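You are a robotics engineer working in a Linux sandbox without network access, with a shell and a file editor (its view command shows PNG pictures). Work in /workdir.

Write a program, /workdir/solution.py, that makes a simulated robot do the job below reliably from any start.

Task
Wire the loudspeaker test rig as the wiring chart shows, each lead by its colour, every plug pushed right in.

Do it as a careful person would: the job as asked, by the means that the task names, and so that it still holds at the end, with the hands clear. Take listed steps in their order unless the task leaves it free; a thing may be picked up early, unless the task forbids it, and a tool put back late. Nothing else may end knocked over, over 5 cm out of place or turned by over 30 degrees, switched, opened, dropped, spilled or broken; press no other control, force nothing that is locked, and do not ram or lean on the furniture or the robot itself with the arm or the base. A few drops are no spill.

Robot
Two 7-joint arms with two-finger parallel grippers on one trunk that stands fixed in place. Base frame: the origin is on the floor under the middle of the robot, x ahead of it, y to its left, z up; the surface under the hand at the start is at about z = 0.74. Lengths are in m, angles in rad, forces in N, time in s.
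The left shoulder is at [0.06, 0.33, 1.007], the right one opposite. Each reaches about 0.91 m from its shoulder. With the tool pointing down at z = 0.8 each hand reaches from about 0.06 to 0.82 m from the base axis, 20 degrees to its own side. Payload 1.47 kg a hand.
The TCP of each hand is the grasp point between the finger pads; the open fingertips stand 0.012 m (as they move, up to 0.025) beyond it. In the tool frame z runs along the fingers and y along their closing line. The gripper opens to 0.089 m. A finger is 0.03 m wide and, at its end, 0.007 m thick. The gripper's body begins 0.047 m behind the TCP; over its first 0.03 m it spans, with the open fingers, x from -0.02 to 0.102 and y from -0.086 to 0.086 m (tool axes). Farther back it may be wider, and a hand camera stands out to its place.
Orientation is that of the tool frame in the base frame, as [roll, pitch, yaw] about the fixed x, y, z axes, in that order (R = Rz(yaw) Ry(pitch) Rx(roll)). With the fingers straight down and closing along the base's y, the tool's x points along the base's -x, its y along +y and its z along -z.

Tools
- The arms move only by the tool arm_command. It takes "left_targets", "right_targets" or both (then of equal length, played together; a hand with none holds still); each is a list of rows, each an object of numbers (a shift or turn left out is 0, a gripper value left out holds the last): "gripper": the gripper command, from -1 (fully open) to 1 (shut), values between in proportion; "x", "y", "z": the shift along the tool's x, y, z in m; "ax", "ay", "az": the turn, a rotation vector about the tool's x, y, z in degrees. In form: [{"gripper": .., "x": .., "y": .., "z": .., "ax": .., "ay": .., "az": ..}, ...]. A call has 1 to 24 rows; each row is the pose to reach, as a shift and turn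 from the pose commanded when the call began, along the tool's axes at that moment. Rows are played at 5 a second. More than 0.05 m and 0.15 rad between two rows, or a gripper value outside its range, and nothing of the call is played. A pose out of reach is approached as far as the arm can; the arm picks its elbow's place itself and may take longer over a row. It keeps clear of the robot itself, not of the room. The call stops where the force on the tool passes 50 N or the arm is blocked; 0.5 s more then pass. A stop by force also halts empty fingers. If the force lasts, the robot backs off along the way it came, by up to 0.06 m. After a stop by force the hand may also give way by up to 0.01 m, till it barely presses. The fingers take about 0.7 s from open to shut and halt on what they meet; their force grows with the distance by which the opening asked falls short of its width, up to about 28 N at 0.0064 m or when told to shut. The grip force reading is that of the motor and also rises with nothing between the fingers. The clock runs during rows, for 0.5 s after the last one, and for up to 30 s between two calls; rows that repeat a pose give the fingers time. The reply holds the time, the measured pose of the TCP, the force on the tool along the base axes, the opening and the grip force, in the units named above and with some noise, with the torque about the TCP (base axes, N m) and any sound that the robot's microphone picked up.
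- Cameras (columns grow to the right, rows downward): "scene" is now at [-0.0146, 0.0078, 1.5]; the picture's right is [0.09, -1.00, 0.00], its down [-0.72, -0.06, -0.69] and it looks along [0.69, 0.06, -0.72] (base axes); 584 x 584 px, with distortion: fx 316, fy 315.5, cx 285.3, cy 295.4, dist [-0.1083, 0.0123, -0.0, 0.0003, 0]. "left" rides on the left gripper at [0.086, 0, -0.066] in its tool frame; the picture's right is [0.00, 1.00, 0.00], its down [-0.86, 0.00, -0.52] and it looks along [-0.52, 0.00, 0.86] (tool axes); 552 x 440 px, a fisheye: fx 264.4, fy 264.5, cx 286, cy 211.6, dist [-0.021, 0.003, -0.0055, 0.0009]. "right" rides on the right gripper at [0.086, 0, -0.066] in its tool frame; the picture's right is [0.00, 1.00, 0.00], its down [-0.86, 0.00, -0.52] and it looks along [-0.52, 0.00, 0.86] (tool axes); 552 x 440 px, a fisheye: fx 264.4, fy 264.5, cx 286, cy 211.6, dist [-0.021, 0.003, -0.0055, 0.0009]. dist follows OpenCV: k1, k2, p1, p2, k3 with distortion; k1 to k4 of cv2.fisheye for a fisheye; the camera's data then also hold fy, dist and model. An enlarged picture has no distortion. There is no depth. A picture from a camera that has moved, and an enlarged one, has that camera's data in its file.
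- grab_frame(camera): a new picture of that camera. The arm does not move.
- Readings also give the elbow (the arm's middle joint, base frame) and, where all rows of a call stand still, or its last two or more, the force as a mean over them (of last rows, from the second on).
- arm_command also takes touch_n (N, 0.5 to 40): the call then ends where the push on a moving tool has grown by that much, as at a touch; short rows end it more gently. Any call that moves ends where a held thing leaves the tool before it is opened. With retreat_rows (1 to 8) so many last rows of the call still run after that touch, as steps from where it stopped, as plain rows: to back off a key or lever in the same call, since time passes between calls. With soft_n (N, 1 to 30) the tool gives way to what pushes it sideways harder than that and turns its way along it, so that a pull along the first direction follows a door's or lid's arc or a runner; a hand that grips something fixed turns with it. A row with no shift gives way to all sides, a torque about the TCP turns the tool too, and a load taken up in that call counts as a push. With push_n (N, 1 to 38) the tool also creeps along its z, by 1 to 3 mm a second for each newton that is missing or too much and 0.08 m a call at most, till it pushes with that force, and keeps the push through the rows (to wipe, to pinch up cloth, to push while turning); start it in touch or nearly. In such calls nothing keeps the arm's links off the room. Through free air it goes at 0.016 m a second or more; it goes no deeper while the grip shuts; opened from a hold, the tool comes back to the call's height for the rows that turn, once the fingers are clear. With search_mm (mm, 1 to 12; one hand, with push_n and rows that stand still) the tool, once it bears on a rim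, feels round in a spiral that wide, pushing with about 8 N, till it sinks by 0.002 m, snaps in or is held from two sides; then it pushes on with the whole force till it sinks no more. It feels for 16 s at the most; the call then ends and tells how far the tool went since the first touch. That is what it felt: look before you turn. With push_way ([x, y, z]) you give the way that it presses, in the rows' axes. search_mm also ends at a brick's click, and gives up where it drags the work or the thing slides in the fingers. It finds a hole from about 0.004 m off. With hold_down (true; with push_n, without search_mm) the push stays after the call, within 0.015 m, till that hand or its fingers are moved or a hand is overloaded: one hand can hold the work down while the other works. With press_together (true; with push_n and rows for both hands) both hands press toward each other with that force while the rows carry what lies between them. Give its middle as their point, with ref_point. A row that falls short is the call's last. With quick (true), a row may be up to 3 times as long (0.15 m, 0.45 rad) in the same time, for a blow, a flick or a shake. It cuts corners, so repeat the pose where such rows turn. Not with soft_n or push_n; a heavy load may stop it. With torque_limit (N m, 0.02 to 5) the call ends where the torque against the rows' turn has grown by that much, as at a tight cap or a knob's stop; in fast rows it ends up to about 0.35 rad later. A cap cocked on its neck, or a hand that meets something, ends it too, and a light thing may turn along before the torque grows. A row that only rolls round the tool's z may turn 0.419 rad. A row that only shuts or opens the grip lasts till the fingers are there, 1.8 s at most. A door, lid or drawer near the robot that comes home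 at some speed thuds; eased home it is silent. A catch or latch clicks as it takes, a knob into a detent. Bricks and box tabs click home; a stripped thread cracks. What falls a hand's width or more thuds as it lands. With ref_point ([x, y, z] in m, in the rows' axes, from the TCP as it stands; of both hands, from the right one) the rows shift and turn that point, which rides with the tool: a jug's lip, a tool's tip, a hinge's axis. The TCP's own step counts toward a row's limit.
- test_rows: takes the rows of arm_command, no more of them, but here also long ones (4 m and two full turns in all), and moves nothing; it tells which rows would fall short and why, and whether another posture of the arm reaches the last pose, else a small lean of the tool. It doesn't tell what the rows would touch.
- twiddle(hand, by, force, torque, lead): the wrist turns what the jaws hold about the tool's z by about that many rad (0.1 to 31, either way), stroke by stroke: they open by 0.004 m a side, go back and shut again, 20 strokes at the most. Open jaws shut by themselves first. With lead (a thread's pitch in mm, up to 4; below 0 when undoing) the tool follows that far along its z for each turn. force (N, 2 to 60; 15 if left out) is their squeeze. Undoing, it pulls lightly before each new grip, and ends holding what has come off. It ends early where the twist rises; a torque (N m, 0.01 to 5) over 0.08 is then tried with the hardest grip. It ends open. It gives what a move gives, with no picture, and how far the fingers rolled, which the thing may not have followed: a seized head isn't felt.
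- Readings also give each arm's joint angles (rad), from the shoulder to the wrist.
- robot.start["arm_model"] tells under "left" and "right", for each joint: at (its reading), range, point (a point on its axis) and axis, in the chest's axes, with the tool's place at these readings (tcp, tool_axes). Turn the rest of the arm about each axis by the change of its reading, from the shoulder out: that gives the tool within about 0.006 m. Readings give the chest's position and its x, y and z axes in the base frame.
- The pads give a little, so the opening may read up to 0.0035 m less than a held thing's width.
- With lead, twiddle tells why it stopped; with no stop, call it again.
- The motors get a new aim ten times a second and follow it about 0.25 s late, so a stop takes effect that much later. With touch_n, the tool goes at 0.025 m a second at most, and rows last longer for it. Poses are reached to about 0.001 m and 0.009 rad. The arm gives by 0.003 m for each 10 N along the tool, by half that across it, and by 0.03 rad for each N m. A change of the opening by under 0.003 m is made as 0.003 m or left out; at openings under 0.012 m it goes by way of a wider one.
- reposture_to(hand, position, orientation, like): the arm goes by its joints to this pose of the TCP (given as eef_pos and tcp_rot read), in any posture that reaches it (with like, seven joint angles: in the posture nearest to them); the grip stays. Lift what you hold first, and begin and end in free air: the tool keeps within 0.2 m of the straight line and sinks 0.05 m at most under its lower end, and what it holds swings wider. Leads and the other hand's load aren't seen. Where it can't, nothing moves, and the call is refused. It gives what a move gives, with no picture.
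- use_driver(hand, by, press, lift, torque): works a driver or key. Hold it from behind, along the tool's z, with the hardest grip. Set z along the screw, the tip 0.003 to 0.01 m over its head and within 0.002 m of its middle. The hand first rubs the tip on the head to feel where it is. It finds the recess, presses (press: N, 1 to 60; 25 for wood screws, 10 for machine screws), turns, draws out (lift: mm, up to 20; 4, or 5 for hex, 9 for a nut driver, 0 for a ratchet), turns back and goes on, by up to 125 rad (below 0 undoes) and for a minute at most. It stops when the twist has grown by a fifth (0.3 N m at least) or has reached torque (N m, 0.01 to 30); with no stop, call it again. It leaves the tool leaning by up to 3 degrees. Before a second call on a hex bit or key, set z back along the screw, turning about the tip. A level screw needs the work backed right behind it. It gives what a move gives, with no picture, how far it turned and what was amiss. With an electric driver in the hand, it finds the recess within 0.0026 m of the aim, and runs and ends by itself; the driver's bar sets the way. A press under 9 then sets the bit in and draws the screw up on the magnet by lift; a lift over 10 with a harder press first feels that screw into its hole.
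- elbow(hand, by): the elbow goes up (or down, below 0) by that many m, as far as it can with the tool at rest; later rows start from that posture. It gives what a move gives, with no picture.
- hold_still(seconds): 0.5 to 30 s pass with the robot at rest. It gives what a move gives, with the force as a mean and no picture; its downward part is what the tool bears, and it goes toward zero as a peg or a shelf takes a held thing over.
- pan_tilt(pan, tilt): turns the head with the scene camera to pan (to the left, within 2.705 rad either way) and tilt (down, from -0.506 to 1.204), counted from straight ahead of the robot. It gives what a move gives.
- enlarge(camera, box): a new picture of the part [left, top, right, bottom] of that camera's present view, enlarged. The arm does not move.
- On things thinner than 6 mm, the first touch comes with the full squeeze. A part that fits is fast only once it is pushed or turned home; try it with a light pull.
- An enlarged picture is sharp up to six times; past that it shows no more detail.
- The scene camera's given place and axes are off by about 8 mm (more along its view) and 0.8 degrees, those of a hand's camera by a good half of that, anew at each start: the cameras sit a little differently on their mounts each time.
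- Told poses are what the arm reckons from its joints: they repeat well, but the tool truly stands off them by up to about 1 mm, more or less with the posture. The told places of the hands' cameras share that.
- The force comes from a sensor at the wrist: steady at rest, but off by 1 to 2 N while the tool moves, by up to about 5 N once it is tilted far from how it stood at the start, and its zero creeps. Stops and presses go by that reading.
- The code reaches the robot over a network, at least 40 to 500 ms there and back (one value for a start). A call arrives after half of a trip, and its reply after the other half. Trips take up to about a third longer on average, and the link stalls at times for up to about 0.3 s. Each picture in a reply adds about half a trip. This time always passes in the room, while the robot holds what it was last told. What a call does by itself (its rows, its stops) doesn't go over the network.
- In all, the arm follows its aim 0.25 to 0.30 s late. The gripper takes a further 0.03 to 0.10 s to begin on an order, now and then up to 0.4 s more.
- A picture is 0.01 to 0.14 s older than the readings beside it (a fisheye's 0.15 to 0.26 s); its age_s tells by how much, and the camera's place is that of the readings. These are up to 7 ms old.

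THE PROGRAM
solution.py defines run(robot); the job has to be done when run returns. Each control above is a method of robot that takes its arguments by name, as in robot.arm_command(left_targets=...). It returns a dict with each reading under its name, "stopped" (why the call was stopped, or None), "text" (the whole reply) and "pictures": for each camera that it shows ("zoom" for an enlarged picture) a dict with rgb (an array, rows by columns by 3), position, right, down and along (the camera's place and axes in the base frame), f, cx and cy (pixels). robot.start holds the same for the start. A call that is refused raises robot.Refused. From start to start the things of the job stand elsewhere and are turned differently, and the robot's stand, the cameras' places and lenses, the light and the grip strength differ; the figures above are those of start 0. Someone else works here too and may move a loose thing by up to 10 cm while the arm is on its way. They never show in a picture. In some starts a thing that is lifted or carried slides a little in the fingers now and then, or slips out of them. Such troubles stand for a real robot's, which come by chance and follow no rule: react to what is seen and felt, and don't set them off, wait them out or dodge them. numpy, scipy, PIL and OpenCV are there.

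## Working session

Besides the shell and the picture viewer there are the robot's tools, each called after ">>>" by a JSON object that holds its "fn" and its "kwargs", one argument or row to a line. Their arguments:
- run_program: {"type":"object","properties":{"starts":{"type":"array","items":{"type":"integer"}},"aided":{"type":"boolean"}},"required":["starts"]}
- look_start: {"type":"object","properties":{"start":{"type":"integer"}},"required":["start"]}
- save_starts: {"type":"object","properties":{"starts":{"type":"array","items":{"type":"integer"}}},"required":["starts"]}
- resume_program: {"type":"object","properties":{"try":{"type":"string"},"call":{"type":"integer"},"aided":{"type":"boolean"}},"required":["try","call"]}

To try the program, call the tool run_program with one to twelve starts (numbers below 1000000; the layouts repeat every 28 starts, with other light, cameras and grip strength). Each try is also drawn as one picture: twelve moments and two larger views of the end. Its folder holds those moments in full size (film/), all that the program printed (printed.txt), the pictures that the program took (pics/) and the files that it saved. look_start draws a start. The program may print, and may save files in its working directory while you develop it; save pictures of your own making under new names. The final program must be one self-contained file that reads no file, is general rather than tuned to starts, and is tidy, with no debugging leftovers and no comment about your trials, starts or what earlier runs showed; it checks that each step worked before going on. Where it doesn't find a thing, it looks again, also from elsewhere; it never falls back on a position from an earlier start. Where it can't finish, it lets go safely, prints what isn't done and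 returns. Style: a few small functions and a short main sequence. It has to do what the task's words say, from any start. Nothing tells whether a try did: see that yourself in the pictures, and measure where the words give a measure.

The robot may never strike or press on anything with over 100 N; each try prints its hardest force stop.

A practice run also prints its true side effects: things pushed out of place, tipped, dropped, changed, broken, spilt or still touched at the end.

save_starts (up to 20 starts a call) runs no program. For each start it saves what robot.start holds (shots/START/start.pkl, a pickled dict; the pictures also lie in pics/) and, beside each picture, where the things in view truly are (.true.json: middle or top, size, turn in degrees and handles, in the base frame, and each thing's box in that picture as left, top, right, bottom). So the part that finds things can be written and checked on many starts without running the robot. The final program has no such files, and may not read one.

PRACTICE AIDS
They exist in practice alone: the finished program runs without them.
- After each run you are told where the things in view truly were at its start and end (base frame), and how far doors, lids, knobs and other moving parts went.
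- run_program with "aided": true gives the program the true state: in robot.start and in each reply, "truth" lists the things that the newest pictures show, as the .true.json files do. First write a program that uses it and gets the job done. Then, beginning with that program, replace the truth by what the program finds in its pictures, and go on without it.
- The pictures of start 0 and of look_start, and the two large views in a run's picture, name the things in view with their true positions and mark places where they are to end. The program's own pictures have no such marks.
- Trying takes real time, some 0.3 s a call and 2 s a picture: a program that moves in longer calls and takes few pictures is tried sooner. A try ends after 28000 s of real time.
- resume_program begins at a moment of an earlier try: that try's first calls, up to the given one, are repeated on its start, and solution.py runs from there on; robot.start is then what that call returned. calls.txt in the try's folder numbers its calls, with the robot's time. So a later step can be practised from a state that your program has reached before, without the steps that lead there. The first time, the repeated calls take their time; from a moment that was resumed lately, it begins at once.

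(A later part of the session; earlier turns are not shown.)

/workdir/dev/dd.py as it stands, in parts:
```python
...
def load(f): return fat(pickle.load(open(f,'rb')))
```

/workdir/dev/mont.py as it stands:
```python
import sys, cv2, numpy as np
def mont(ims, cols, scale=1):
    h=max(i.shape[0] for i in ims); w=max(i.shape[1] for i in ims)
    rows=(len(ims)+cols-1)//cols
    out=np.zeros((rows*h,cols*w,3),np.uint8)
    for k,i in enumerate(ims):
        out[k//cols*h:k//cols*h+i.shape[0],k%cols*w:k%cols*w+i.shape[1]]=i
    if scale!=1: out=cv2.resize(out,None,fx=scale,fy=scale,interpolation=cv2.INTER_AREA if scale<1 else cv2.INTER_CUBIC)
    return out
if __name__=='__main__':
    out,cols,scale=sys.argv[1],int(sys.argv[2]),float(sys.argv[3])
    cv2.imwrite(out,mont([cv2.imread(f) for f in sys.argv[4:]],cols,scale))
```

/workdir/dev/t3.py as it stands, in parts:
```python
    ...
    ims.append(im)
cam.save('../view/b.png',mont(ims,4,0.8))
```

View /workdir/view/a.png

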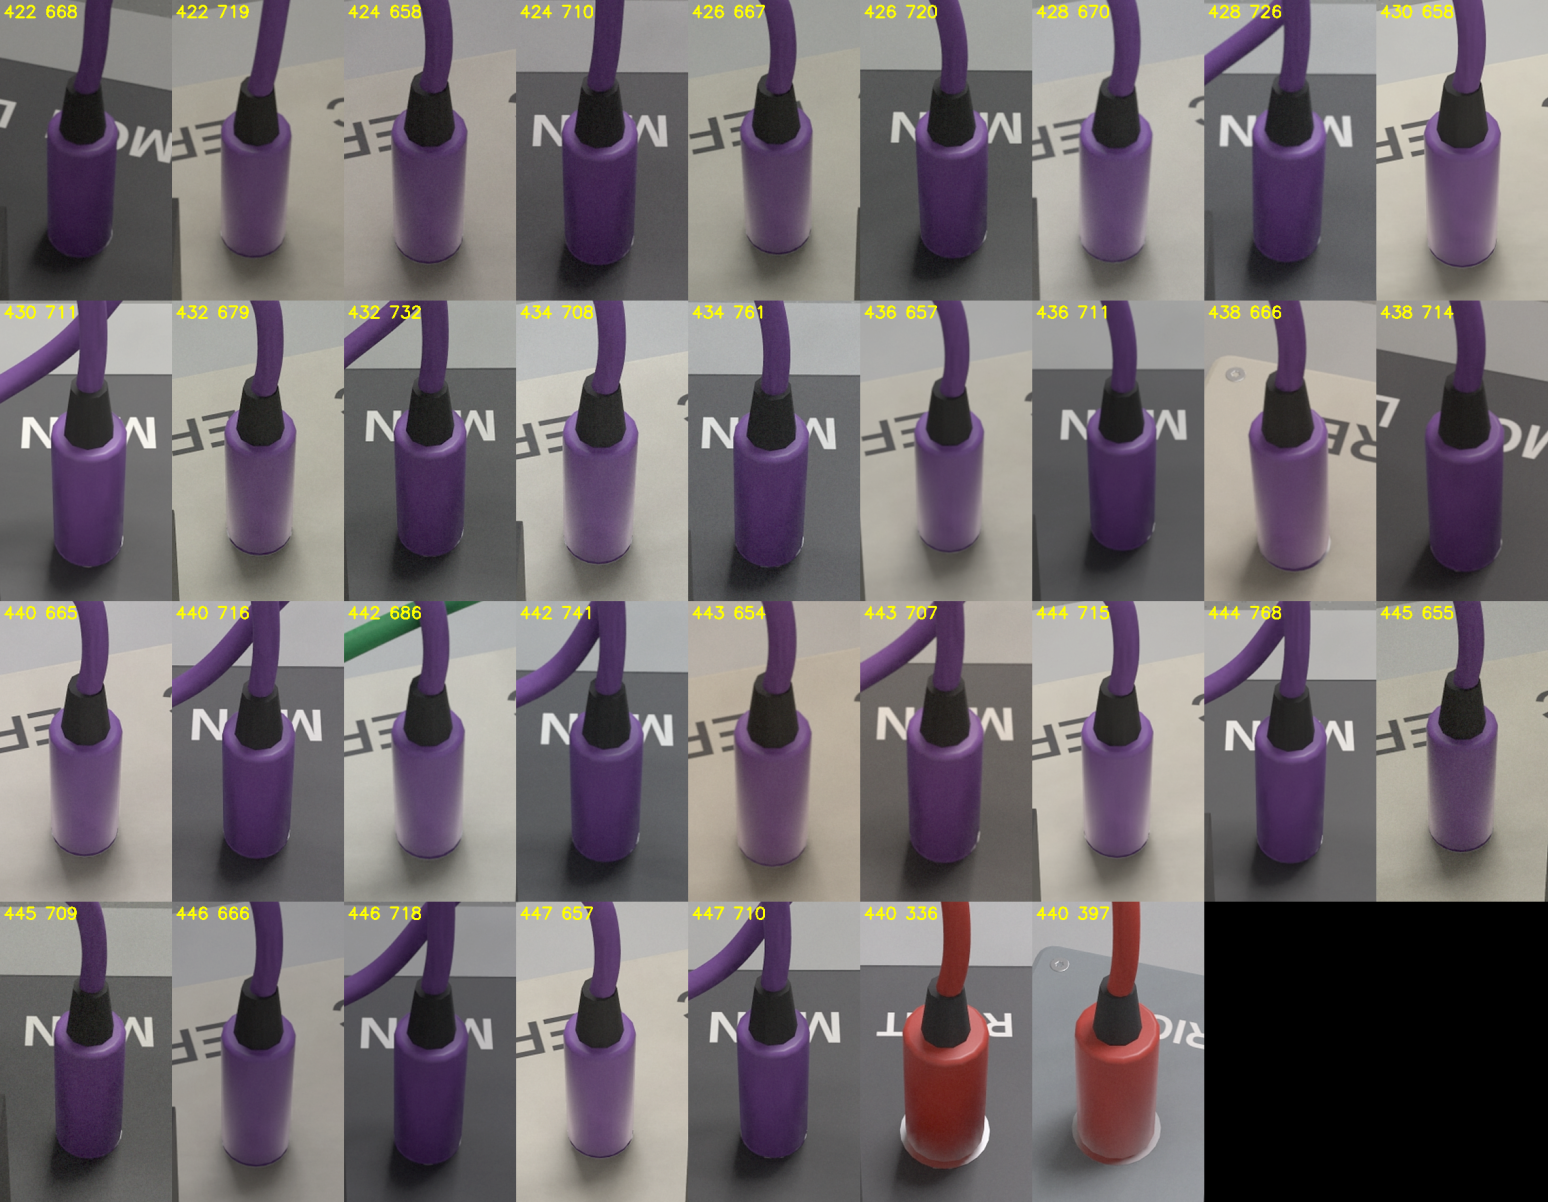

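```bash
md5sum /workdir/solution.py /workdir/dev/old/final_v32.py; cd /workdir; ls; ls -d */*start448* */*start427* */*start434* */*start444* 2>/dev/null; cd dev; python3 t52.py 8 0.7 '089_start448:yellow'; ls -la /workdir/view/a.png
```

```text
cf0347c1f1b1a713b18d383d16a7303f  /workdir/solution.py
cf0347c1f1b1a713b18d383d16a7303f  /workdir/dev/old/final_v32.py
dev
pics
runs
shots
solution.py
start0
view
runs/089_start427
runs/089_start448
runs/090_start434
runs/091_start444
089_start448 ggggwwwwrryyyyyyyyyyyyyyyybbpppp
-rw-r--r-- 1 agent agent 1372375 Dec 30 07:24 /workdir/view/a.png
```

View /workdir/view/a.png

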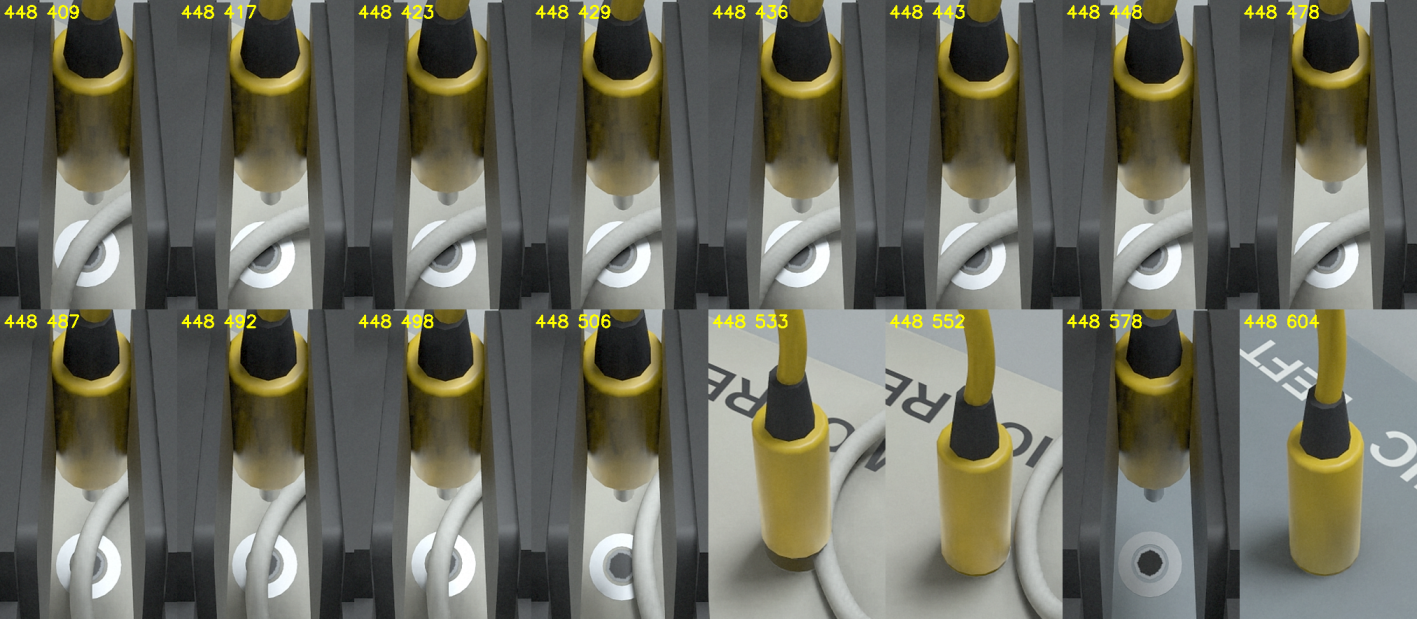

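```bash
cd /workdir; md5sum solution.py; for r in runs/089_start448 runs/089_start427 runs/090_start434 runs/091_start444; do echo "== $r"; ls $r; cat $r/printed.txt; wc -l $r/calls.txt; done; head -20 runs/089_start427/calls.txt
```

```text
cf0347c1f1b1a713b18d383d16a7303f  solution.py
== runs/089_start448
calls.txt
film
film.png
pics
printed.txt
solution.py
All plugs are in.
768 runs/089_start448/calls.txt
== runs/089_start427
calls.txt
film
film.png
pics
printed.txt
solution.py
All plugs are in.
712 runs/089_start427/calls.txt
== runs/090_start434
calls.txt
film
film.png
pics
printed.txt
solution.py
All plugs are in.
707 runs/090_start434/calls.txt
== runs/091_start444
calls.txt
film
film.png
pics
printed.txt
solution.py
All plugs are in.
715 runs/091_start444/calls.txt
1 7.9 s arm_command
2 9.3 s arm_command
3 14.6 s reposture_to
4 15.9 s hold_still
5 16.2 s enlarge
6 17.6 s hold_still
7 17.9 s enlarge
8 19.3 s hold_still
9 19.5 s enlarge
10 24.1 s arm_command
11 25.5 s hold_still
12 25.8 s enlarge
13 29.8 s arm_command
14 31.6 s reposture_to
15 34.6 s arm_command
16 35.9 s hold_still
17 36.1 s enlarge
18 40.5 s arm_command
19 43.5 s arm_command
20 44.8 s hold_still
```

```bash
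cd /workdir; wc -l solution.py; grep -n "^def \|^class \|^    def " solution.py; cat dev/t52.py; ls runs/089_start427/pics | head -20; ls runs/089_start427/pics | wc -l
```

```text
1312 solution.py
52:class Trouble(Exception):
56:class Hemmed(Trouble):
62:def unit(v):
66:def level(heading):
71:def heading_of(v):
75:def wrap(angle):
79:def tool_axes(pose):
88:def pose_with(point, at, heading, tilt, roll=0.0):
95:def shifted(pose, by):
99:def between(start, end, step, swing):
107:def turn(vector):
111:def turn_of(matrix):
115:def climb(score, start, spread, rounds=7, count=160):
127:def project(picture, points):
143:def within(picture, points, border=0):
148:def sample(image, pixels):
153:def plane(origin, across, along, first, second):
158:def remount(picture, error):
167:class Chain:
170:    def __init__(self, start, side):
179:    def forward(self, q):
191:    def follow(self, q, poses, steps=3):
205:    def reach(self, poses, swings=0):
212:    def postures(self, pose):
217:    def balls(self, q):
227:class Arm:
230:    def __init__(self, robot, side):
238:    def read(self, name):
242:    def axes(self):
246:    def pose(self):
250:    def at(self, point):
254:    def ask(self, control, **arguments):
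260:    def play(self, poses, gap=None, **options):
271:    def move(self, *way, gap=None, step=0.04):
281:    def shift(self, by, **options):
284:    def feel(self, by, force, step=0.003):
289:    def nudge(self, by):
293:    def grip(self, gap):
296:    def swing(self, pose, posture):
303:    def camera(self):
308:    def snap(self, points, margin=12):
319:    def look(self, points, margin=12):
324:def joined(start, way):
333:class Rig:
336:    def __init__(self, origin, heading):
344:    def put(self, origin, heading):
348:    def at(self, local):
351:    def local(self, points):
354:    def pose(self, u, v, w, heading=0.0, tilt=0.0):
359:    def home(self):
362:    def distance(self, points):
375:def nearness(arm, rig, q, miss=0):
383:def plan(arm, rig, ways, costs, reluctance, leeway):
409:def set_out(arm, rig, ways, costs=0, reluctance=0.15, leeway=1.0):
420:def park(arm, rig):
430:def go_home(arm, rig):
451:def edges(image):
457:def match_lids(pictures, step=0.005):
477:def find_rig(robot):
490:def ringness(picture, grid, radius):
496:    def mean(image, mask):
504:def find_socket(picture, guess, reach, radius=0.0085, step=0.0003):
516:def find_row(pictures, rig, step=0.001):
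531:def find_sockets(arm, rig):
544:def adjust(arm, rig, pictures, reach):
558:    def misses(x):
569:def calibrate(arm, rig):
591:def chart_dots(picture, rig, step=0.001):
607:def read_chart(arm, rig):
627:def chroma(rgb):
632:def features(picture, colour):
648:def spot_plugs(pictures, colour, middle, axes, size):
672:def peaks(scores, places, headings, least):
683:def outline(kind, fronts, axes, eye):
690:    def edge(part, radius, *distances):
694:    def rim(part, radius, distance, bend, facing, *shares):
711:def outline_steps(picture, image, kind, fronts, axes, blur):
718:def lying_score(picture, image, kind, fronts, axes, blur):
726:def upright_score(picture, image, kind, fronts, axes, held):
738:def fit_plug(pictures, colour, guess):
742:    def plugs(x):
753:def fit_held(arm, picture, colour, guess):
757:    def plugs(x):
763:    def score(x):
775:def crossed(picture, rig, socket, front):
786:def standing(picture, colour, place):
801:def nominal_hold(kind):
807:def grasp_pose(kind, plug, roll):
812:def seat_pose(hold, socket, heading):
817:def wiring_way(rig, job, heading, bend):
836:def wiring_ways(rig, job):
846:def survey(arm, rig, u, tilt):
859:def loose_plugs(pictures, rig, colour, count, known=()):
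872:class Table:
876:    def __init__(self, pictures, rig, plugs):
893:    def cell(self, points):
896:    def read(self, image, points):
899:    def draw(self, image, plug, first, last, value, width):
902:    def room_round(self, colour):
910:def trailed(hold, poses, places):
921:def awkwardness(arm, rig, kind, plugs, roll=0.0):
928:def best_roll(arm, rig, kind, plug, most):
934:def towings(arm, rig, job, other, its_socket, table):
953:def finger_room(table, colour, plugs):
959:def better_place(arm, rig, table, job):
969:def possible_jobs(arm, rig, table, colour, sockets, failed):
990:def look_round(arm, rig, empty):
1004:def choose(arm, rig, jobs, costs):
1024:def locate(arm, rig, job):
1049:def straddle(arm, kind, grasp):
1065:def pick(arm, job):
1077:def pull_clear(arm, rig, job, shift):
1103:def make_room(arm, rig, table, jobs):
1111:def holding(arm, kind):
1115:def put_back(arm, kind, way):
1127:def aim(arm, rig, job, hold, heading):
1140:def aim_clear(arm, rig, job, hold, heading):
1156:def approach(arm, kind, hold, place, heading):
1170:def press(arm, rest, lowest, most):
1190:def insert(arm, rig, job, hold, heading):
1206:def push_home(arm, rig, job, front, heading, most):
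1227:def rake(arm, kind, place, heading):
1235:def make_fast(arm, rig, job, front, way):
1256:def plug_in(arm, rig, job):
1277:def wire(arm, rig, wiring):
1298:def run(robot):
import sys,glob,json,cv2,numpy as np,cam
from mont import mont
from sol import KINDS,chroma
# usage: cols scale run:colour,colour ...
def seats(r):
    out=[]
    for f in sorted(glob.glob(r+'/pics/*_zoom.json'),key=lambda f:int(f.split('/')[-1].split('_')[0])):
        j=json.load(open(f))
        if 0.925<j['position'][2]<0.95 and -0.76<j['along'][2]<-0.64 and j['f']>1000 and int(f.split('/')[-1].split('_')[0])>45:
            im=cv2.imread(f[:-4]+'png')[...,::-1]; h,w=im.shape[:2]
            c=chroma(im[int(.42*h):int(.62*h),int(.42*w):int(.58*w)].reshape(-1,3).astype(float))
            votes={k:np.sum(np.linalg.norm(c-0.9*chroma(np.array(v.rgb,float)),axis=1)<0.1)*(0.2 if k=='white' else 1) for k,v in KINDS.items()}
            out.append((max(votes,key=votes.get),f,im))
    return out
ims=[]
for a in sys.argv[3:]:
    pat,cols=a.split(':')
    for r in sorted(glob.glob('../runs/'+pat)):
        S=seats(r); print(r[8:],''.join(s[0][0] for s in S))
        for k,f,im in S:
            if k in cols.split(','):
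                h,w=im.shape[:2]; im=np.uint8(255*(im[int(.15*h):int(.95*h),int(.27*w):int(.73*w)]/255)**0.7).copy()
                cv2.putText(im,r[-3:]+' '+f.split('/')[-1][:3],(5,25),0,0.8,(255,255,0),2); ims.append(im)
cam.save('../view/a.png',mont(ims,int(sys.argv[1]),float(sys.argv[2])))
000_left.json
000_left.png
000_right.json
000_right.png
000_scene.json
000_scene.png
007_zoom.json
007_zoom.png
009_zoom.json
009_zoom.png
011_zoom.json
011_zoom.png
015_zoom.json
015_zoom.png
022_zoom.json
022_zoom.png
027_zoom.json
027_zoom.png
032_zoom.json
032_zoom.png
202
```

```bash
cd /workdir; for r in runs/089_start4* runs/090_start4* runs/091_start4*; do echo -n "$r $(wc -l < $r/calls.txt) "; awk '{c=$4; s=(c=="arm_command")?"a":(c=="hold_still")?"h":(c=="enlarge")?"E":(c=="reposture_to")?"R":(c=="test_rows")?"t":(c=="grab_frame")?"G":"?"; n[s]++} END{for(k in n) printf "%s=%d ",k,n[k]; print ""}' $r/calls.txt; done
```

```text
runs/089_start421 669 h=93 E=93 R=11 a=472 
runs/089_start423 665 h=93 E=93 R=7 a=472 
runs/089_start425 670 h=93 R=9 E=93 a=475 
runs/089_start427 712 h=98 E=98 R=11 a=505 
runs/089_start429 657 h=93 E=93 R=3 a=468 
runs/089_start431 656 h=93 E=93 R=3 a=467 
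runs/089_start433 661 h=93 E=93 R=5 a=470 
runs/089_start435 659 h=93 E=93 R=10 a=463 
runs/089_start437 651 h=93 E=93 R=5 a=460 
runs/089_start439 658 h=93 E=93 R=5 a=467 
runs/089_start441 674 h=93 E=93 R=10 a=478 
runs/089_start448 768 h=110 E=110 R=5 a=543 
runs/090_start422 666 h=93 E=93 R=7 a=473 
runs/090_start424 659 h=93 E=93 R=4 a=469 
runs/090_start426 665 h=93 E=93 R=5 a=474 
runs/090_start428 674 h=93 E=93 R=10 a=478 
runs/090_start430 660 h=93 E=93 R=4 a=470 
runs/090_start432 676 h=93 E=93 R=10 a=480 
runs/090_start434 707 h=98 R=3 E=98 a=508 
runs/090_start436 658 h=93 E=93 R=5 a=467 
runs/091_start438 662 h=99 R=4 E=99 a=460 
runs/091_start440 660 h=99 E=99 R=3 a=459 
runs/091_start442 688 h=99 E=99 R=10 a=480 
runs/091_start443 655 h=93 E=93 R=6 a=463 
runs/091_start444 715 h=98 R=11 E=98 a=508 
runs/091_start445 658 h=93 E=93 R=4 a=468 
runs/091_start446 664 h=93 E=93 R=7 a=471 
runs/091_start447 660 h=93 E=93 R=5 a=469 
```

```bash
cd /workdir; sed -n 1020,1312p solution.py
```

```text
CLEARINGS = [[(0, 0, 0), (-35, 0, 0), (25, 0, 0), (0, 0, 0)], [(0, 0, 80)], [(12, 0, 0), (-30, 0, 0)],
             [(0, 0, 0), (0, 14, 0), (0, -14, 0)], [(-12, 0, 0), (25, 0, 0)], [(0, 0, 110)]]


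def locate(arm, rig, job):
    """Look at a plug closely from two places; gives it as it truly lies."""
    colour, guess = job.colour, job.plug
    way, middle = wiring_way(rig, job, 0, 0), guess.front - guess.axis * BARREL / 2
    pictures, window = [], middle + 0.045 * np.array(list(product((-1, 1), (-1, 1), (0,))))
    for pose in way.aside, way.above:
        arm.move(pose)
        pictures.append(arm.look(window, 0))
    levels = [np.r_[middle[:2], rig.origin[2] - RIG_HEIGHT + height] for height in (0.007, 0.015, 0.024, 0.036, 0.053)]
    maps = [spot_plugs(pictures, colour, place, np.eye(3), (0.06, 0.06)) for place in levels]
    found = [peak for spots in maps for peak in peaks(*spots, 0.1)[:1]]
    found = [plug for _, plug in sorted(found, key=lambda peak: -peak[0])[:2]] + [guess]
    score, plug = max((fit_plug(pictures, colour, plug) for plug in found), key=lambda fit: fit[0])
    if score < 0.38:
        rig.mistaken.append((colour, guess.front))
        raise Trouble(f'the {colour} plug is not where it seemed to be')
    sight = plug.front - np.mean([picture['position'] for picture in pictures], 0)
    for ground, least in (rig.origin[2] - RIG_HEIGHT, -np.inf), (rig.origin[2], -0.0035):
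        height = plug.front[2] - ground - KINDS[colour].radius
        if least < height < 0.0035:  # it rests there
            axis = plug.axis if abs(plug.axis[2]) > 0.1 else level(heading_of(plug.axis))
            plug = Plug(plug.front - height * sight / sight[2], axis)
    return plug


def straddle(arm, kind, grasp):
    """Lower the fingers on both sides of a plug, spreading them against what is in the way; tells if they got down."""
    gap = 2 * kind.radius + 0.009
    arm.grip(gap)
    arm.move(shifted(grasp, 0.03 * UP), shifted(grasp, 0.012 * UP), step=0.02)
    for tries in range(3):
        if tries:
            arm.grip(gap + 0.016)
            arm.shift(0.008 * UP)
            arm.grip(gap - 0.002)
        arm.feel((grasp[2] - 0.003 - arm.pose[2]) * UP, 4)
        if arm.pose[2] < grasp[2] + 0.002 + 0.01 * abs(grasp[5]):
            return True
    return False


def pick(arm, job):
    """Take the job's plug by its barrel; gives how it lies in the tool frame."""
    kind, plug = KINDS[job.colour], job.plug
    if not straddle(arm, kind, grasp_pose(kind, plug, job.roll)):
        raise Hemmed(f'something lay in the way beside the {job.colour} plug')
    arm.grip(0)
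    arm.snapped = False
    if not holding(arm, kind):
        raise Trouble(f'the fingers did not close on the {job.colour} plug')
    return Plug((plug.front - arm.pose[:3]) @ arm.axes * [1, 0, 1], unit(plug.axis @ arm.axes * [1, 0, 1]))


def pull_clear(arm, rig, job, shift):
    """Take a plug as well as it can be taken and lay it down by so much aside; tells whether the arm had a way."""
    kind, options = KINDS[job.colour], []
    over = np.r_[(job.plug.front[:2] + rig.home[:2]) / 2, rig.home[2]]
    over = np.r_[over, heading_of(over - arm.chain.points[0]), 0, 0]
    for roll, along, way_round, tilt in product(np.arange(-0.3, 0.31, 0.1), (0.012, 0), (1, -1), (0, -0.2, 0.2)):
        middle, axis = job.plug.front + (along - BARREL / 2) * job.plug.axis, way_round * job.plug.axis
        grasp = grasp_pose(kind, Plug(middle + axis * BARREL / 2, unit(axis + tilt * UP)), roll)
        way = [over] + [shifted(grasp, by) for by in (0.06 * UP, 0 * UP, shift + 0.02 * UP, shift + 0.08 * UP)]
        options.append((way, 4 * abs(roll) + 3 * abs(tilt) - 20 * along))
    ways, costs = zip(*options)
    try:
        _, above, grasp, _, _ = ways[set_out(arm, rig, ways, np.array(costs), leeway=1.3)]
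    except Trouble:
        return False
    with suppress(Trouble):
        arm.move(above)
        straddle(arm, kind, grasp)
        arm.grip(0)
        if arm.read('finger_gap') > 0.008:
            arm.move(shifted(arm.pose, 0.02 * UP), shifted(arm.pose, shift + 0.02 * UP), step=0.015)
            arm.feel(-0.022 * UP, 4)
    arm.grip(2 * kind.radius + 0.009)
    return True


def make_room(arm, rig, table, jobs):
    """Pull the first of these jobs' plugs that the arm can get at to a better place."""
    go_home(arm, rig)
    for job in {id(job.plug): job for job in jobs}.values():
        if pull_clear(arm, rig, job, better_place(arm, rig, table, job)):
            return


def holding(arm, kind):
    return -0.003 < arm.read('finger_gap') - 2 * kind.radius < 0.0015


def put_back(arm, kind, way):
    """Lay the held plug down where it was taken, by the way it came."""
    if 0.003 < arm.read('finger_gap') < 0.017 and np.linalg.norm((arm.pose - way.grasp)[:3]) > 0.01:
        back = np.array([way.gate, way.halfway, way.towed, way.lifted])
        back = back[np.linalg.norm(wrap(back - arm.pose) * [1, 1, 1, 0.1, 0.1, 0.1], axis=1).argmin():]
        with suppress(Trouble):
            arm.shift(UP * max(0, back[0, 2] - arm.pose[2]), step=0.01)
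            arm.move(*back, shifted(way.grasp, 0.025 * UP), step=0.03)
        arm.feel((way.grasp[2] - arm.pose[2]) * UP, 4)
    arm.grip(2 * kind.radius + 0.009)


def aim(arm, rig, job, hold, heading):
    """Look at the held plug over its socket; gives how it is held, and the socket's place if that is seen clear."""
    kind, place = KINDS[job.colour], rig.sockets[job.socket]
    hover = [0.003, -0.5 * arm.mount_error[0], kind.pin + 0.022]  # so that neither fingers nor pin hide the socket
    arm.move(shifted(seat_pose(hold, place, heading), turn(heading * UP) @ hover), step=0.02)
    picture = arm.look([arm.at(hold.front - 0.04 * hold.axis), place], 16)
    score, seen = fit_held(arm, picture, job.colour, hold)
    ring = find_socket(picture, place, 0.0035, 0.006, 0.0002)
    if score < 0.55 or not holding(arm, kind):
        raise Trouble(f'the {job.colour} plug has slipped in the fingers')
    return seen, None if crossed(picture, rig, job.socket, arm.at(seen.front)) else ring


def aim_clear(arm, rig, job, hold, heading):
    """Aim; while a cord lies over the socket, try one way after the other to get it off, and aim again."""
    seen, place = aim(arm, rig, job, hold, heading)
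    for way in CLEARINGS:
        if place is None:
            low = seat_pose(seen, rig.sockets[job.socket] + (KINDS[job.colour].pin + 0.0018) * UP, heading)[:3]
            for point in low + np.array(way) / 1000 @ turn(heading * UP).T:
                arm.feel(point - arm.pose[:3], 4)
            arm.shift(0.02 * UP)
            seen, place = aim(arm, rig, job, hold, heading)
    if place is None and job.socket not in rig.obscured:
        rig.obscured.append(job.socket)
        raise Trouble(f'a cord lies over socket {job.socket + 1}')
    return seen, rig.sockets[job.socket] if place is None else place


def approach(arm, kind, hold, place, heading):
    """Lead the pin to the hole along the line of sight, on which its place is least sure; gives the force at rest."""
    tip = hold.front + (kind.pin - 0.6 * kind.pin_radius) * hold.axis
    pose = pose_with(tip, place, heading, np.arccos(hold.axis[2]))
    sight = tool_axes(pose) @ unit(tip - CAMERA_AT)
    arm.move(shifted(pose, -0.009 * sight), step=0.01)
    rest = arm.read('force')
    for along in np.arange(-0.004, 0.0061, 0.002):
        arm.nudge(place + along * sight - arm.at(tip))
        if np.linalg.norm(arm.read('force') - rest) > 1.2:
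            break
    return rest


def press(arm, rest, lowest, most):
    """Push down in steps, giving way sideways, and ease off; gives the height and the force that were reached."""
    asked = arm.pose[:3]
    for _ in range(20):
        force = arm.read('force') - rest
        if arm.pose[2] < lowest or force[2] > most:
            break
        step = force * [0.0005, 0.0005, 0] - np.clip((most - force[2]) / 4000, 0.003, 0.005) * UP
        asked = asked + step
        if arm.nudge(step):
            asked = arm.pose[:3]
            break
    height = arm.pose[2]
    arm.nudge(0.9 * (arm.pose[:3] - asked))
    for _ in range(3):
        if np.linalg.norm(arm.read('force') - rest) > 7:
            arm.nudge(0.0003 * (arm.read('force') - rest))
    return height, force[2]


def insert(arm, rig, job, hold, heading):
    """Push the held plug into its socket as far as it goes easily and let go; gives the place of its front."""
    kind = KINDS[job.colour]
    for _ in range(3):
        seen, place = aim_clear(arm, rig, job, hold, heading)
        rest = approach(arm, kind, seen, place, heading)
        seated, touched = seat_pose(seen, place, heading)[2], arm.pose[2]
        reached, _ = press(arm, rest, seated + 0.002, 11)
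        proud = reached - seated
        if not holding(arm, kind) or kind.pin - proud + touched - reached > 0.0065:
            arm.grip(CLEAR_GAP)
            return place + max(proud, 0) * UP
        arm.shift(0.015 * UP, step=0.005)
    raise Trouble(f'the {job.colour} plug did not enter its socket')


def push_home(arm, rig, job, front, heading, most):
    """Take a standing plug by its relief and push firmly on the barrel's end; gives how proud it then stands."""
    kind = KINDS[job.colour]
    hold = nominal_hold(kind)
    hold = Plug(hold.front + (BARREL - 0.003) * hold.axis - [0, 0, 0.0065], hold.axis)
    for lift in np.arange(0.003, kind.pin + 0.005, 0.006):
        pose = seat_pose(hold, front + lift * UP, heading)
        arm.move(pose, gap=CLEAR_GAP, step=0.015)
        if np.linalg.norm((arm.pose - pose)[:3]) > 0.001:
            arm.move(pose)
        rest = arm.read('force')
        arm.grip(0)
        if arm.read('finger_gap') < 0.0095:
            break
        arm.grip(CLEAR_GAP)
    seated, gap = seat_pose(hold, np.r_[front[:2], rig.origin[2]], heading)[2], arm.read('finger_gap')
    reached, force = press(arm, rest, seated - 0.007, most) if gap > 0.0045 else (seated, 0)
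    arm.grip(CLEAR_GAP)
    return reached - seated if force > 20 else None


def rake(arm, kind, place, heading):
    """Run the fingertips over the lid on both sides of a plug, to push out a cord that is caught under it."""
    seat, ahead = seat_pose(nominal_hold(kind), place, heading), level(heading)
    arm.move(shifted(seat, 0.008 * UP - 0.018 * ahead), gap=2 * kind.radius + 0.005, step=0.015)
    arm.feel(-0.011 * UP, 5)
    arm.feel(0.04 * ahead, 30)


def make_fast(arm, rig, job, front, way):
    """Push a plug home until it snaps in at once or both feels and looks right in; notes the outcome in the rig."""
    place, heading, seen = np.r_[front[:2], rig.origin[2]], way.seat[3], 0
    rig.filled[job.socket] = False
    for tries, (most, margin) in enumerate([(32, 0.001), (34, 0.001), (38, 0.002), (38, 0.002)]):
        if seen > 0.0007:
            rake(arm, KINDS[job.colour], place, heading)
        felt = push_home(arm, rig, job, front, heading, most)
        arm.move(way.away, step=0.02)
        picture = arm.look([place, place + 0.05 * UP], 16)
        if felt is None and find_socket(picture, place, 0.002, 0.0075, 0.0002) is not None:  # the socket is empty
            del rig.filled[job.socket]
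            return
        seen = standing(picture, job.colour, place)
        at_once = arm.snapped and not tries and seen < 0.0025
        if felt is not None and (at_once or seen < 0.001 and felt + seen < margin):
            rig.filled[job.socket] = True
            return
        front = place + (max(seen, 0) - 0.002) * UP


def plug_in(arm, rig, job):
    """Take the job's plug to its socket and push it home."""
    kind, job = KINDS[job.colour], job._replace(plug=locate(arm, rig, job))
    ways, costs = wiring_ways(rig, job)
    try:
        way = ways[set_out(arm, rig, [way[2:] for way in ways], costs, reluctance=3, leeway=1.7)]
    except Trouble as trouble:
        raise Hemmed(str(trouble))
    try:
        hold = pick(arm, job)
        arm.move(way.lifted, way.towed, way.halfway, way.gate, step=0.03)
        front = insert(arm, rig, job, hold, way.seat[3])
    except Trouble:
        put_back(arm, kind, way)
        raise
    make_fast(arm, rig, job, front, way)
    arm.move(way.risen, way.end)
    if not rig.filled.get(job.socket):
        raise Trouble(f'the {job.colour} plug is not right in its socket')


def wire(arm, rig, wiring):
    """Plug in one plug after the other, until all are in or too much has gone wrong."""
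    failed, troubles = [], 0
    while len(rig.filled) < len(SOCKET_U) and troubles < 12:
        empty, jobs = {colour: sorted(set(pair) - set(rig.filled)) for colour, pair in wiring.items()}, []
        try:
            table = look_round(arm, rig, {colour: sockets for colour, sockets in empty.items() if sockets})
            offers = [offer for colour in table.plugs
                      for offer in possible_jobs(arm, rig, table, colour, empty[colour], failed)]
            begun = [(cost, job) for cost, job in offers if len(empty[job.colour]) == 1
                     and sum(other.colour == job.colour for other in failed) < 3]
            costs, jobs = zip(*sorted(begun or offers, key=lambda offer: offer[0]))
            jobs = [job := choose(arm, rig, jobs, costs)]
            plug_in(arm, rig, job)
        except Trouble as trouble:
            failed, troubles = failed + list(jobs[:1]), troubles + 1
            if isinstance(trouble, Hemmed):
                make_room(arm, rig, table, jobs)
        go_home(arm, rig)


def run(robot):
    left, right, done = Arm(robot, 'left'), Arm(robot, 'right'), {}
    try:
        rig = find_rig(robot)
        arm, idle = (right, left) if rig.heading < -0.4 else (left, right)
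        done = rig.filled
        park(idle, rig)
        go_home(arm, rig)
        calibrate(arm, rig)
        wiring = read_chart(arm, rig)
        wire(arm, rig, wiring)
    except Trouble as trouble:
        print(f'Stopped: {trouble}.')
    missing = [str(socket + 1) for socket in range(len(SOCKET_U)) if not done.get(socket)]
    print(f'Not done: no plug is right in at socket {", ".join(missing)}.' if missing else 'All plugs are in.')
```

```bash
cd /workdir/dev; cat > t60.py <<'E'
import sys,glob,json
for r in ['089_start429','089_start427','090_start434','091_start444']:
    print('==',r)
    out=[]
    for f in sorted(glob.glob('../runs/'+r+'/pics/*_zoom.json'),key=lambda f:int(f.split('/')[-1].split('_')[0])):
        j=json.load(open(f)); n=int(f.split('/')[-1].split('_')[0])
        if n>45: out.append('%d:z%.2f/f%d'%(n,j['position'][2],j['f']))
    print(' '.join(out))
E
python3 t60.py; cat mont.py
```

```text
== 089_start429
47:z1.08/f655 49:z1.08/f455 53:z0.92/f976 56:z0.89/f899 69:z0.94/f1196 99:z0.94/f1535 104:z1.08/f562 106:z1.08/f656 108:z1.08/f462 112:z0.92/f867 115:z0.89/f873 126:z0.94/f1190 152:z0.94/f1532 157:z1.08/f545 159:z1.08/f671 161:z1.08/f480 166:z0.92/f981 169:z0.89/f890 181:z0.95/f1207 208:z0.94/f1532 212:z1.08/f552 214:z1.08/f660 217:z1.08/f471 220:z0.92/f786 223:z0.89/f731 233:z0.94/f1198 260:z0.94/f1532 264:z1.08/f555 266:z1.08/f659 269:z1.08/f474 272:z0.91/f855 275:z0.88/f881 286:z0.96/f1087 320:z0.94/f1528 324:z1.08/f555 326:z1.08/f665 328:z1.08/f476 332:z0.91/f850 335:z0.89/f881 345:z0.96/f1106 382:z0.94/f1532 386:z1.08/f551 388:z1.08/f663 390:z1.08/f479 394:z0.92/f973 397:z0.89/f893 406:z0.95/f1207 433:z0.94/f1532 438:z1.08/f552 440:z1.08/f667 442:z1.08/f473 445:z0.92/f842 448:z0.89/f729 459:z0.95/f1188 490:z0.94/f1532 494:z1.08/f552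 496:z1.08/f665 498:z1.08/f473 501:z0.91/f977 504:z0.88/f885 514:z0.96/f1128 546:z0.94/f1528 550:z1.08/f550 552:z1.08/f664 554:z1.08/f474 557:z0.91/f1032 560:z0.88/f868 570:z0.96/f1106 605:z0.94/f1535 609:z1.08/f555 611:z1.08/f669 613:z1.08/f473 616:z0.92/f974 619:z0.89/f891 628:z0.95/f1203 654:z0.94/f1532 658:z1.08/f552 660:z1.08/f668 662:z1.08/f474 665:z0.92/f803 668:z0.89/f785 679:z0.95/f1194 708:z0.94/f1535
== 089_start427
46:z1.08/f612 48:z1.08/f423 53:z0.92/f846 57:z0.89/f768 95:z1.08/f505 98:z1.08/f612 100:z1.08/f422 105:z0.92/f890 108:z0.89/f775 120:z0.95/f1120 149:z0.94/f1532 154:z1.08/f510 156:z1.08/f612 158:z1.08/f422 162:z0.92/f843 165:z0.89/f683 176:z0.95/f1130 202:z0.94/f1532 207:z1.08/f502 209:z1.08/f617 211:z1.08/f435 216:z0.92/f893 219:z0.89/f769 230:z0.95/f1112 257:z0.94/f1537 261:z1.08/f510 263:z1.08/f610 265:z1.08/f425 269:z0.92/f697 272:z0.89/f685 283:z0.95/f1124 309:z0.94/f1532 313:z1.08/f505 315:z1.08/f612 317:z1.08/f428 321:z0.91/f852 324:z0.88/f769 333:z0.96/f1032 368:z0.94/f1528 372:z1.08/f511 374:z1.08/f619 376:z1.08/f425 381:z0.91/f682 384:z0.89/f639 394:z0.96/f1047 434:z0.94/f1537 438:z1.08/f497 440:z1.08/f613 442:z1.08/f430 446:z0.92/f856 450:z0.89/f775 459:z0.95/f1127 486:z0.94/f1528 490:z1.08/f508 492:z1.08/f610 494:z1.08/f426 499:z0.92/f757 502:z0.89/f631 512:z0.95/f1124 543:z0.94/f1535 547:z1.08/f505 549:z1.08/f611 551:z1.08/f424 557:z0.92/f842 560:z0.89/f774 569:z0.94/f1136 598:z0.94/f1537 602:z1.08/f511 604:z1.08/f610 606:z1.08/f424 609:z0.92/f744 612:z0.89/f767 622:z0.95/f1142 649:z0.94/f1532 654:z1.08/f499 656:z1.08/f617 658:z1.08/f429 661:z0.92/f881 664:z0.89/f763 674:z0.96/f1063 706:z0.94/f1528 710:z1.08/f505 712:z1.08/f609 714:z1.08/f420 718:z0.92/f703 721:z0.88/f676 732:z0.96/f1042 767:z0.94/f1537
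== 090_start434
47:z1.08/f484 51:z0.92/f932 54:z0.89/f840 68:z0.95/f1176 99:z0.94/f1535 103:z1.08/f510 106:z1.08/f637 108:z1.08/f489 112:z0.92/f899 115:z0.89/f742 159:z1.08/f505 161:z1.08/f638 163:z1.08/f495 168:z0.92/f747 171:z0.89/f670 183:z0.95/f1133 210:z0.94/f1535 214:z1.08/f502 216:z1.08/f640 218:z1.08/f492 223:z0.92/f936 226:z0.89/f833 237:z0.95/f1159 264:z0.94/f1535 268:z1.08/f503 270:z1.08/f642 272:z1.08/f493 276:z0.92/f739 279:z0.89/f683 289:z0.95/f1152 314:z0.94/f1535 318:z1.08/f508 320:z1.08/f640 322:z1.08/f489 326:z0.92/f937 329:z0.89/f841 339:z0.96/f1060 375:z0.94/f1535 379:z1.08/f507 381:z1.08/f637 383:z1.08/f493 388:z0.92/f1015 391:z0.89/f796 400:z0.96/f1057 438:z0.94/f1535 442:z1.08/f508 444:z1.08/f642 446:z1.08/f493 449:z0.92/f940 452:z0.89/f833 462:z0.95/f1157 488:z0.94/f1535 492:z1.08/f502 494:z1.08/f636 496:z1.08/f487 499:z0.92/f815 502:z0.89/f684 513:z0.95/f1156 541:z0.94/f1532 545:z1.08/f503 547:z1.08/f646 549:z1.08/f493 552:z0.92/f940 555:z0.89/f828 565:z0.96/f1049 598:z0.94/f1530 602:z1.08/f499 604:z1.08/f640 606:z1.08/f496 609:z0.92/f964 612:z0.89/f821 622:z0.96/f1060 658:z0.94/f1530 662:z1.08/f514 665:z1.08/f638 667:z1.08/f484 670:z0.92/f941 673:z0.89/f834 682:z0.95/f1157 708:z0.94/f1535 712:z1.08/f515 714:z1.08/f636 716:z1.08/f490 719:z0.92/f761 722:z0.89/f749 732:z0.94/f1157 761:z0.94/f1537
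== 091_start444
48:z1.08/f644 50:z1.08/f485 55:z0.92/f973 59:z0.89/f900 72:z0.94/f1181 101:z0.94/f1535 106:z1.08/f543 108:z1.08/f649 110:z1.08/f489 114:z0.92/f804 117:z0.89/f779 152:z1.08/f537 154:z1.08/f645 156:z1.08/f488 161:z0.92/f793 164:z0.89/f779 176:z0.95/f1202 202:z0.94/f1537 206:z1.08/f541 208:z1.08/f649 210:z1.08/f480 215:z0.92/f955 218:z0.89/f896 229:z0.95/f1204 254:z0.94/f1537 258:z1.08/f541 260:z1.08/f654 262:z1.08/f488 267:z0.92/f800 270:z0.89/f713 281:z0.94/f1181 308:z0.94/f1535 312:z1.08/f535 314:z1.08/f658 316:z1.08/f489 321:z0.91/f989 324:z0.89/f894 334:z0.96/f1094 368:z0.94/f1535 372:z1.08/f550 374:z1.08/f646 376:z1.08/f486 381:z0.92/f789 384:z0.88/f733 394:z0.96/f1097 432:z0.94/f1532 436:z1.08/f540 438:z1.08/f653 440:z1.08/f485 444:z0.92/f995 448:z0.89/f901 457:z0.95/f1212 483:z0.94/f1537 487:z1.08/f537 489:z1.08/f653 491:z1.08/f488 496:z0.92/f857 499:z0.89/f731 509:z0.95/f1178 542:z0.94/f1535 546:z1.08/f542 548:z1.08/f650 550:z1.08/f486 555:z0.92/f994 558:z0.88/f888 567:z0.96/f1110 602:z0.94/f1539 607:z1.08/f550 609:z1.08/f650 611:z1.08/f479 614:z0.92/f823 618:z0.89/f787 628:z0.96/f1087 665:z0.94/f1537 669:z1.08/f546 671:z1.08/f649 673:z1.08/f482 677:z0.92/f986 680:z0.89/f894 690:z0.95/f1202 715:z0.94/f1539 719:z1.08/f541 721:z1.08/f654 724:z1.08/f486 727:z0.92/f815 730:z0.89/f788 740:z0.95/f1194 768:z0.94/f1539
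import sys, cv2, numpy as np
def mont(ims, cols, scale=1):
    h=max(i.shape[0] for i in ims); w=max(i.shape[1] for i in ims)
    rows=(len(ims)+cols-1)//cols
    out=np.zeros((rows*h,cols*w,3),np.uint8)
    for k,i in enumerate(ims):
        out[k//cols*h:k//cols*h+i.shape[0],k%cols*w:k%cols*w+i.shape[1]]=i
    if scale!=1: out=cv2.resize(out,None,fx=scale,fy=scale,interpolation=cv2.INTER_AREA if scale<1 else cv2.INTER_CUBIC)
    return out
if __name__=='__main__':
    out,cols,scale=sys.argv[1],int(sys.argv[2]),float(sys.argv[3])
    cv2.imwrite(out,mont([cv2.imread(f) for f in sys.argv[4:]],cols,scale))
```

```bash
cd /workdir/dev; cat > t61.py <<'E'
import cv2,numpy as np
from mont import mont
ims=[]
for r,ns in [('089_start427',(53,57,105,108)),('090_start434',(112,115,168,171)),('091_start444',(114,117,161,164))]:
    for n in ns:
        im=cv2.imread('../runs/%s/pics/%03d_zoom.png'%(r,n)); s=400/max(im.shape[:2]); im=cv2.resize(im,None,fx=s,fy=s,interpolation=cv2.INTER_AREA)
        cv2.putText(im,'%s %d'%(r[-3:],n),(5,22),0,0.7,(0,255,255),2); ims.append(im)
cv2.imwrite('../view/b.png',mont(ims,4))
E
python3 t61.py; cd ..; sed -n 44,90p runs/089_start427/calls.txt | tr '\n' ';'; echo; echo; sed -n 98,145p runs/090_start434/calls.txt | tr '\n' ';'; echo; echo; sed -n 98,142p runs/091_start444/calls.txt | tr '\n' ';'
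```

```text
44 91.4 s hold_still;45 91.7 s enlarge;46 93.8 s arm_command;47 95.4 s arm_command;48 97.2 s arm_command;49 99.2 s arm_command;50 100.4 s arm_command;51 101.6 s arm_command;52 102.8 s arm_command;53 104.6 s arm_command;54 105.8 s arm_command;55 106.9 s arm_command;56 108.5 s arm_command;57 110.4 s arm_command;58 111.4 s arm_command;59 113.8 s arm_command;60 117.2 s arm_command;61 118.8 s arm_command;62 121.7 s arm_command;63 123.8 s arm_command;64 125.4 s arm_command;65 127.0 s arm_command;66 129.2 s arm_command;67 130.4 s arm_command;68 132.6 s arm_command;69 135.3 s arm_command;70 136.5 s arm_command;71 138.9 s arm_command;72 142.5 s arm_command;73 144.1 s arm_command;74 145.4 s hold_still;75 145.7 s enlarge;76 147.1 s hold_still;77 147.4 s enlarge;78 148.8 s hold_still;79 149.1 s enlarge;80 157.8 s reposture_to;81 161.1 s arm_command;82 162.4 s hold_still;83 162.7 s enlarge;84 164.4 s arm_command;85 165.6 s hold_still;86 165.9 s enlarge;87 168.0 s arm_command;88 169.6 s arm_command;89 171.4 s arm_command;90 173.5 s arm_command;

98 172.4 s arm_command;99 173.6 s arm_command;100 174.8 s arm_command;101 176.7 s arm_command;102 177.9 s arm_command;103 179.1 s arm_command;104 180.3 s arm_command;105 182.0 s arm_command;106 183.5 s arm_command;107 185.9 s arm_command;108 188.9 s arm_command;109 190.7 s arm_command;110 193.7 s arm_command;111 196.0 s arm_command;112 197.6 s arm_command;113 199.4 s arm_command;114 201.0 s arm_command;115 202.4 s arm_command;116 203.6 s arm_command;117 204.8 s arm_command;118 206.8 s arm_command;119 208.0 s arm_command;120 209.1 s arm_command;121 210.3 s arm_command;122 212.3 s arm_command;123 213.5 s arm_command;124 216.0 s arm_command;125 218.3 s arm_command;126 219.5 s arm_command;127 222.0 s arm_command;128 225.0 s arm_command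;129 226.7 s arm_command;130 227.9 s hold_still;131 228.2 s enlarge;132 229.6 s hold_still;133 229.9 s enlarge;134 231.4 s hold_still;135 231.7 s enlarge;136 238.9 s reposture_to;137 241.6 s arm_command;138 242.9 s hold_still;139 243.2 s enlarge;140 244.7 s arm_command;141 246.0 s hold_still;142 246.3 s enlarge;143 248.5 s arm_command;144 250.2 s arm_command;145 252.1 s arm_command;

98 153.5 s arm_command;99 155.1 s arm_command;100 156.9 s arm_command;101 157.9 s arm_command;102 158.9 s arm_command;103 160.0 s arm_command;104 161.6 s arm_command;105 162.7 s arm_command;106 163.7 s arm_command;107 164.7 s arm_command;108 166.3 s arm_command;109 167.1 s arm_command;110 169.3 s arm_command;111 172.2 s arm_command;112 173.4 s arm_command;113 176.3 s arm_command;114 178.6 s arm_command;115 180.0 s arm_command;116 181.4 s arm_command;117 183.2 s arm_command;118 184.3 s arm_command;119 186.1 s arm_command;120 188.6 s arm_command;121 189.6 s arm_command;122 191.9 s arm_command;123 196.0 s arm_command;124 197.5 s arm_command;125 198.6 s hold_still;126 198.7 s enlarge;127 199.8 s hold_still;128 200.0 s enlarge;129 201.1 s hold_still;130 201.2 s enlarge;131 208.3 s reposture_to;132 211.2 s arm_command;133 212.3 s hold_still;134 212.4 s enlarge;135 213.7 s arm_command;136 214.8 s hold_still;137 214.9 s enlarge;138 217.1 s arm_command;139 218.5 s arm_command;140 219.9 s arm_command;141 221.8 s arm_command;142 222.8 s arm_command;
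```

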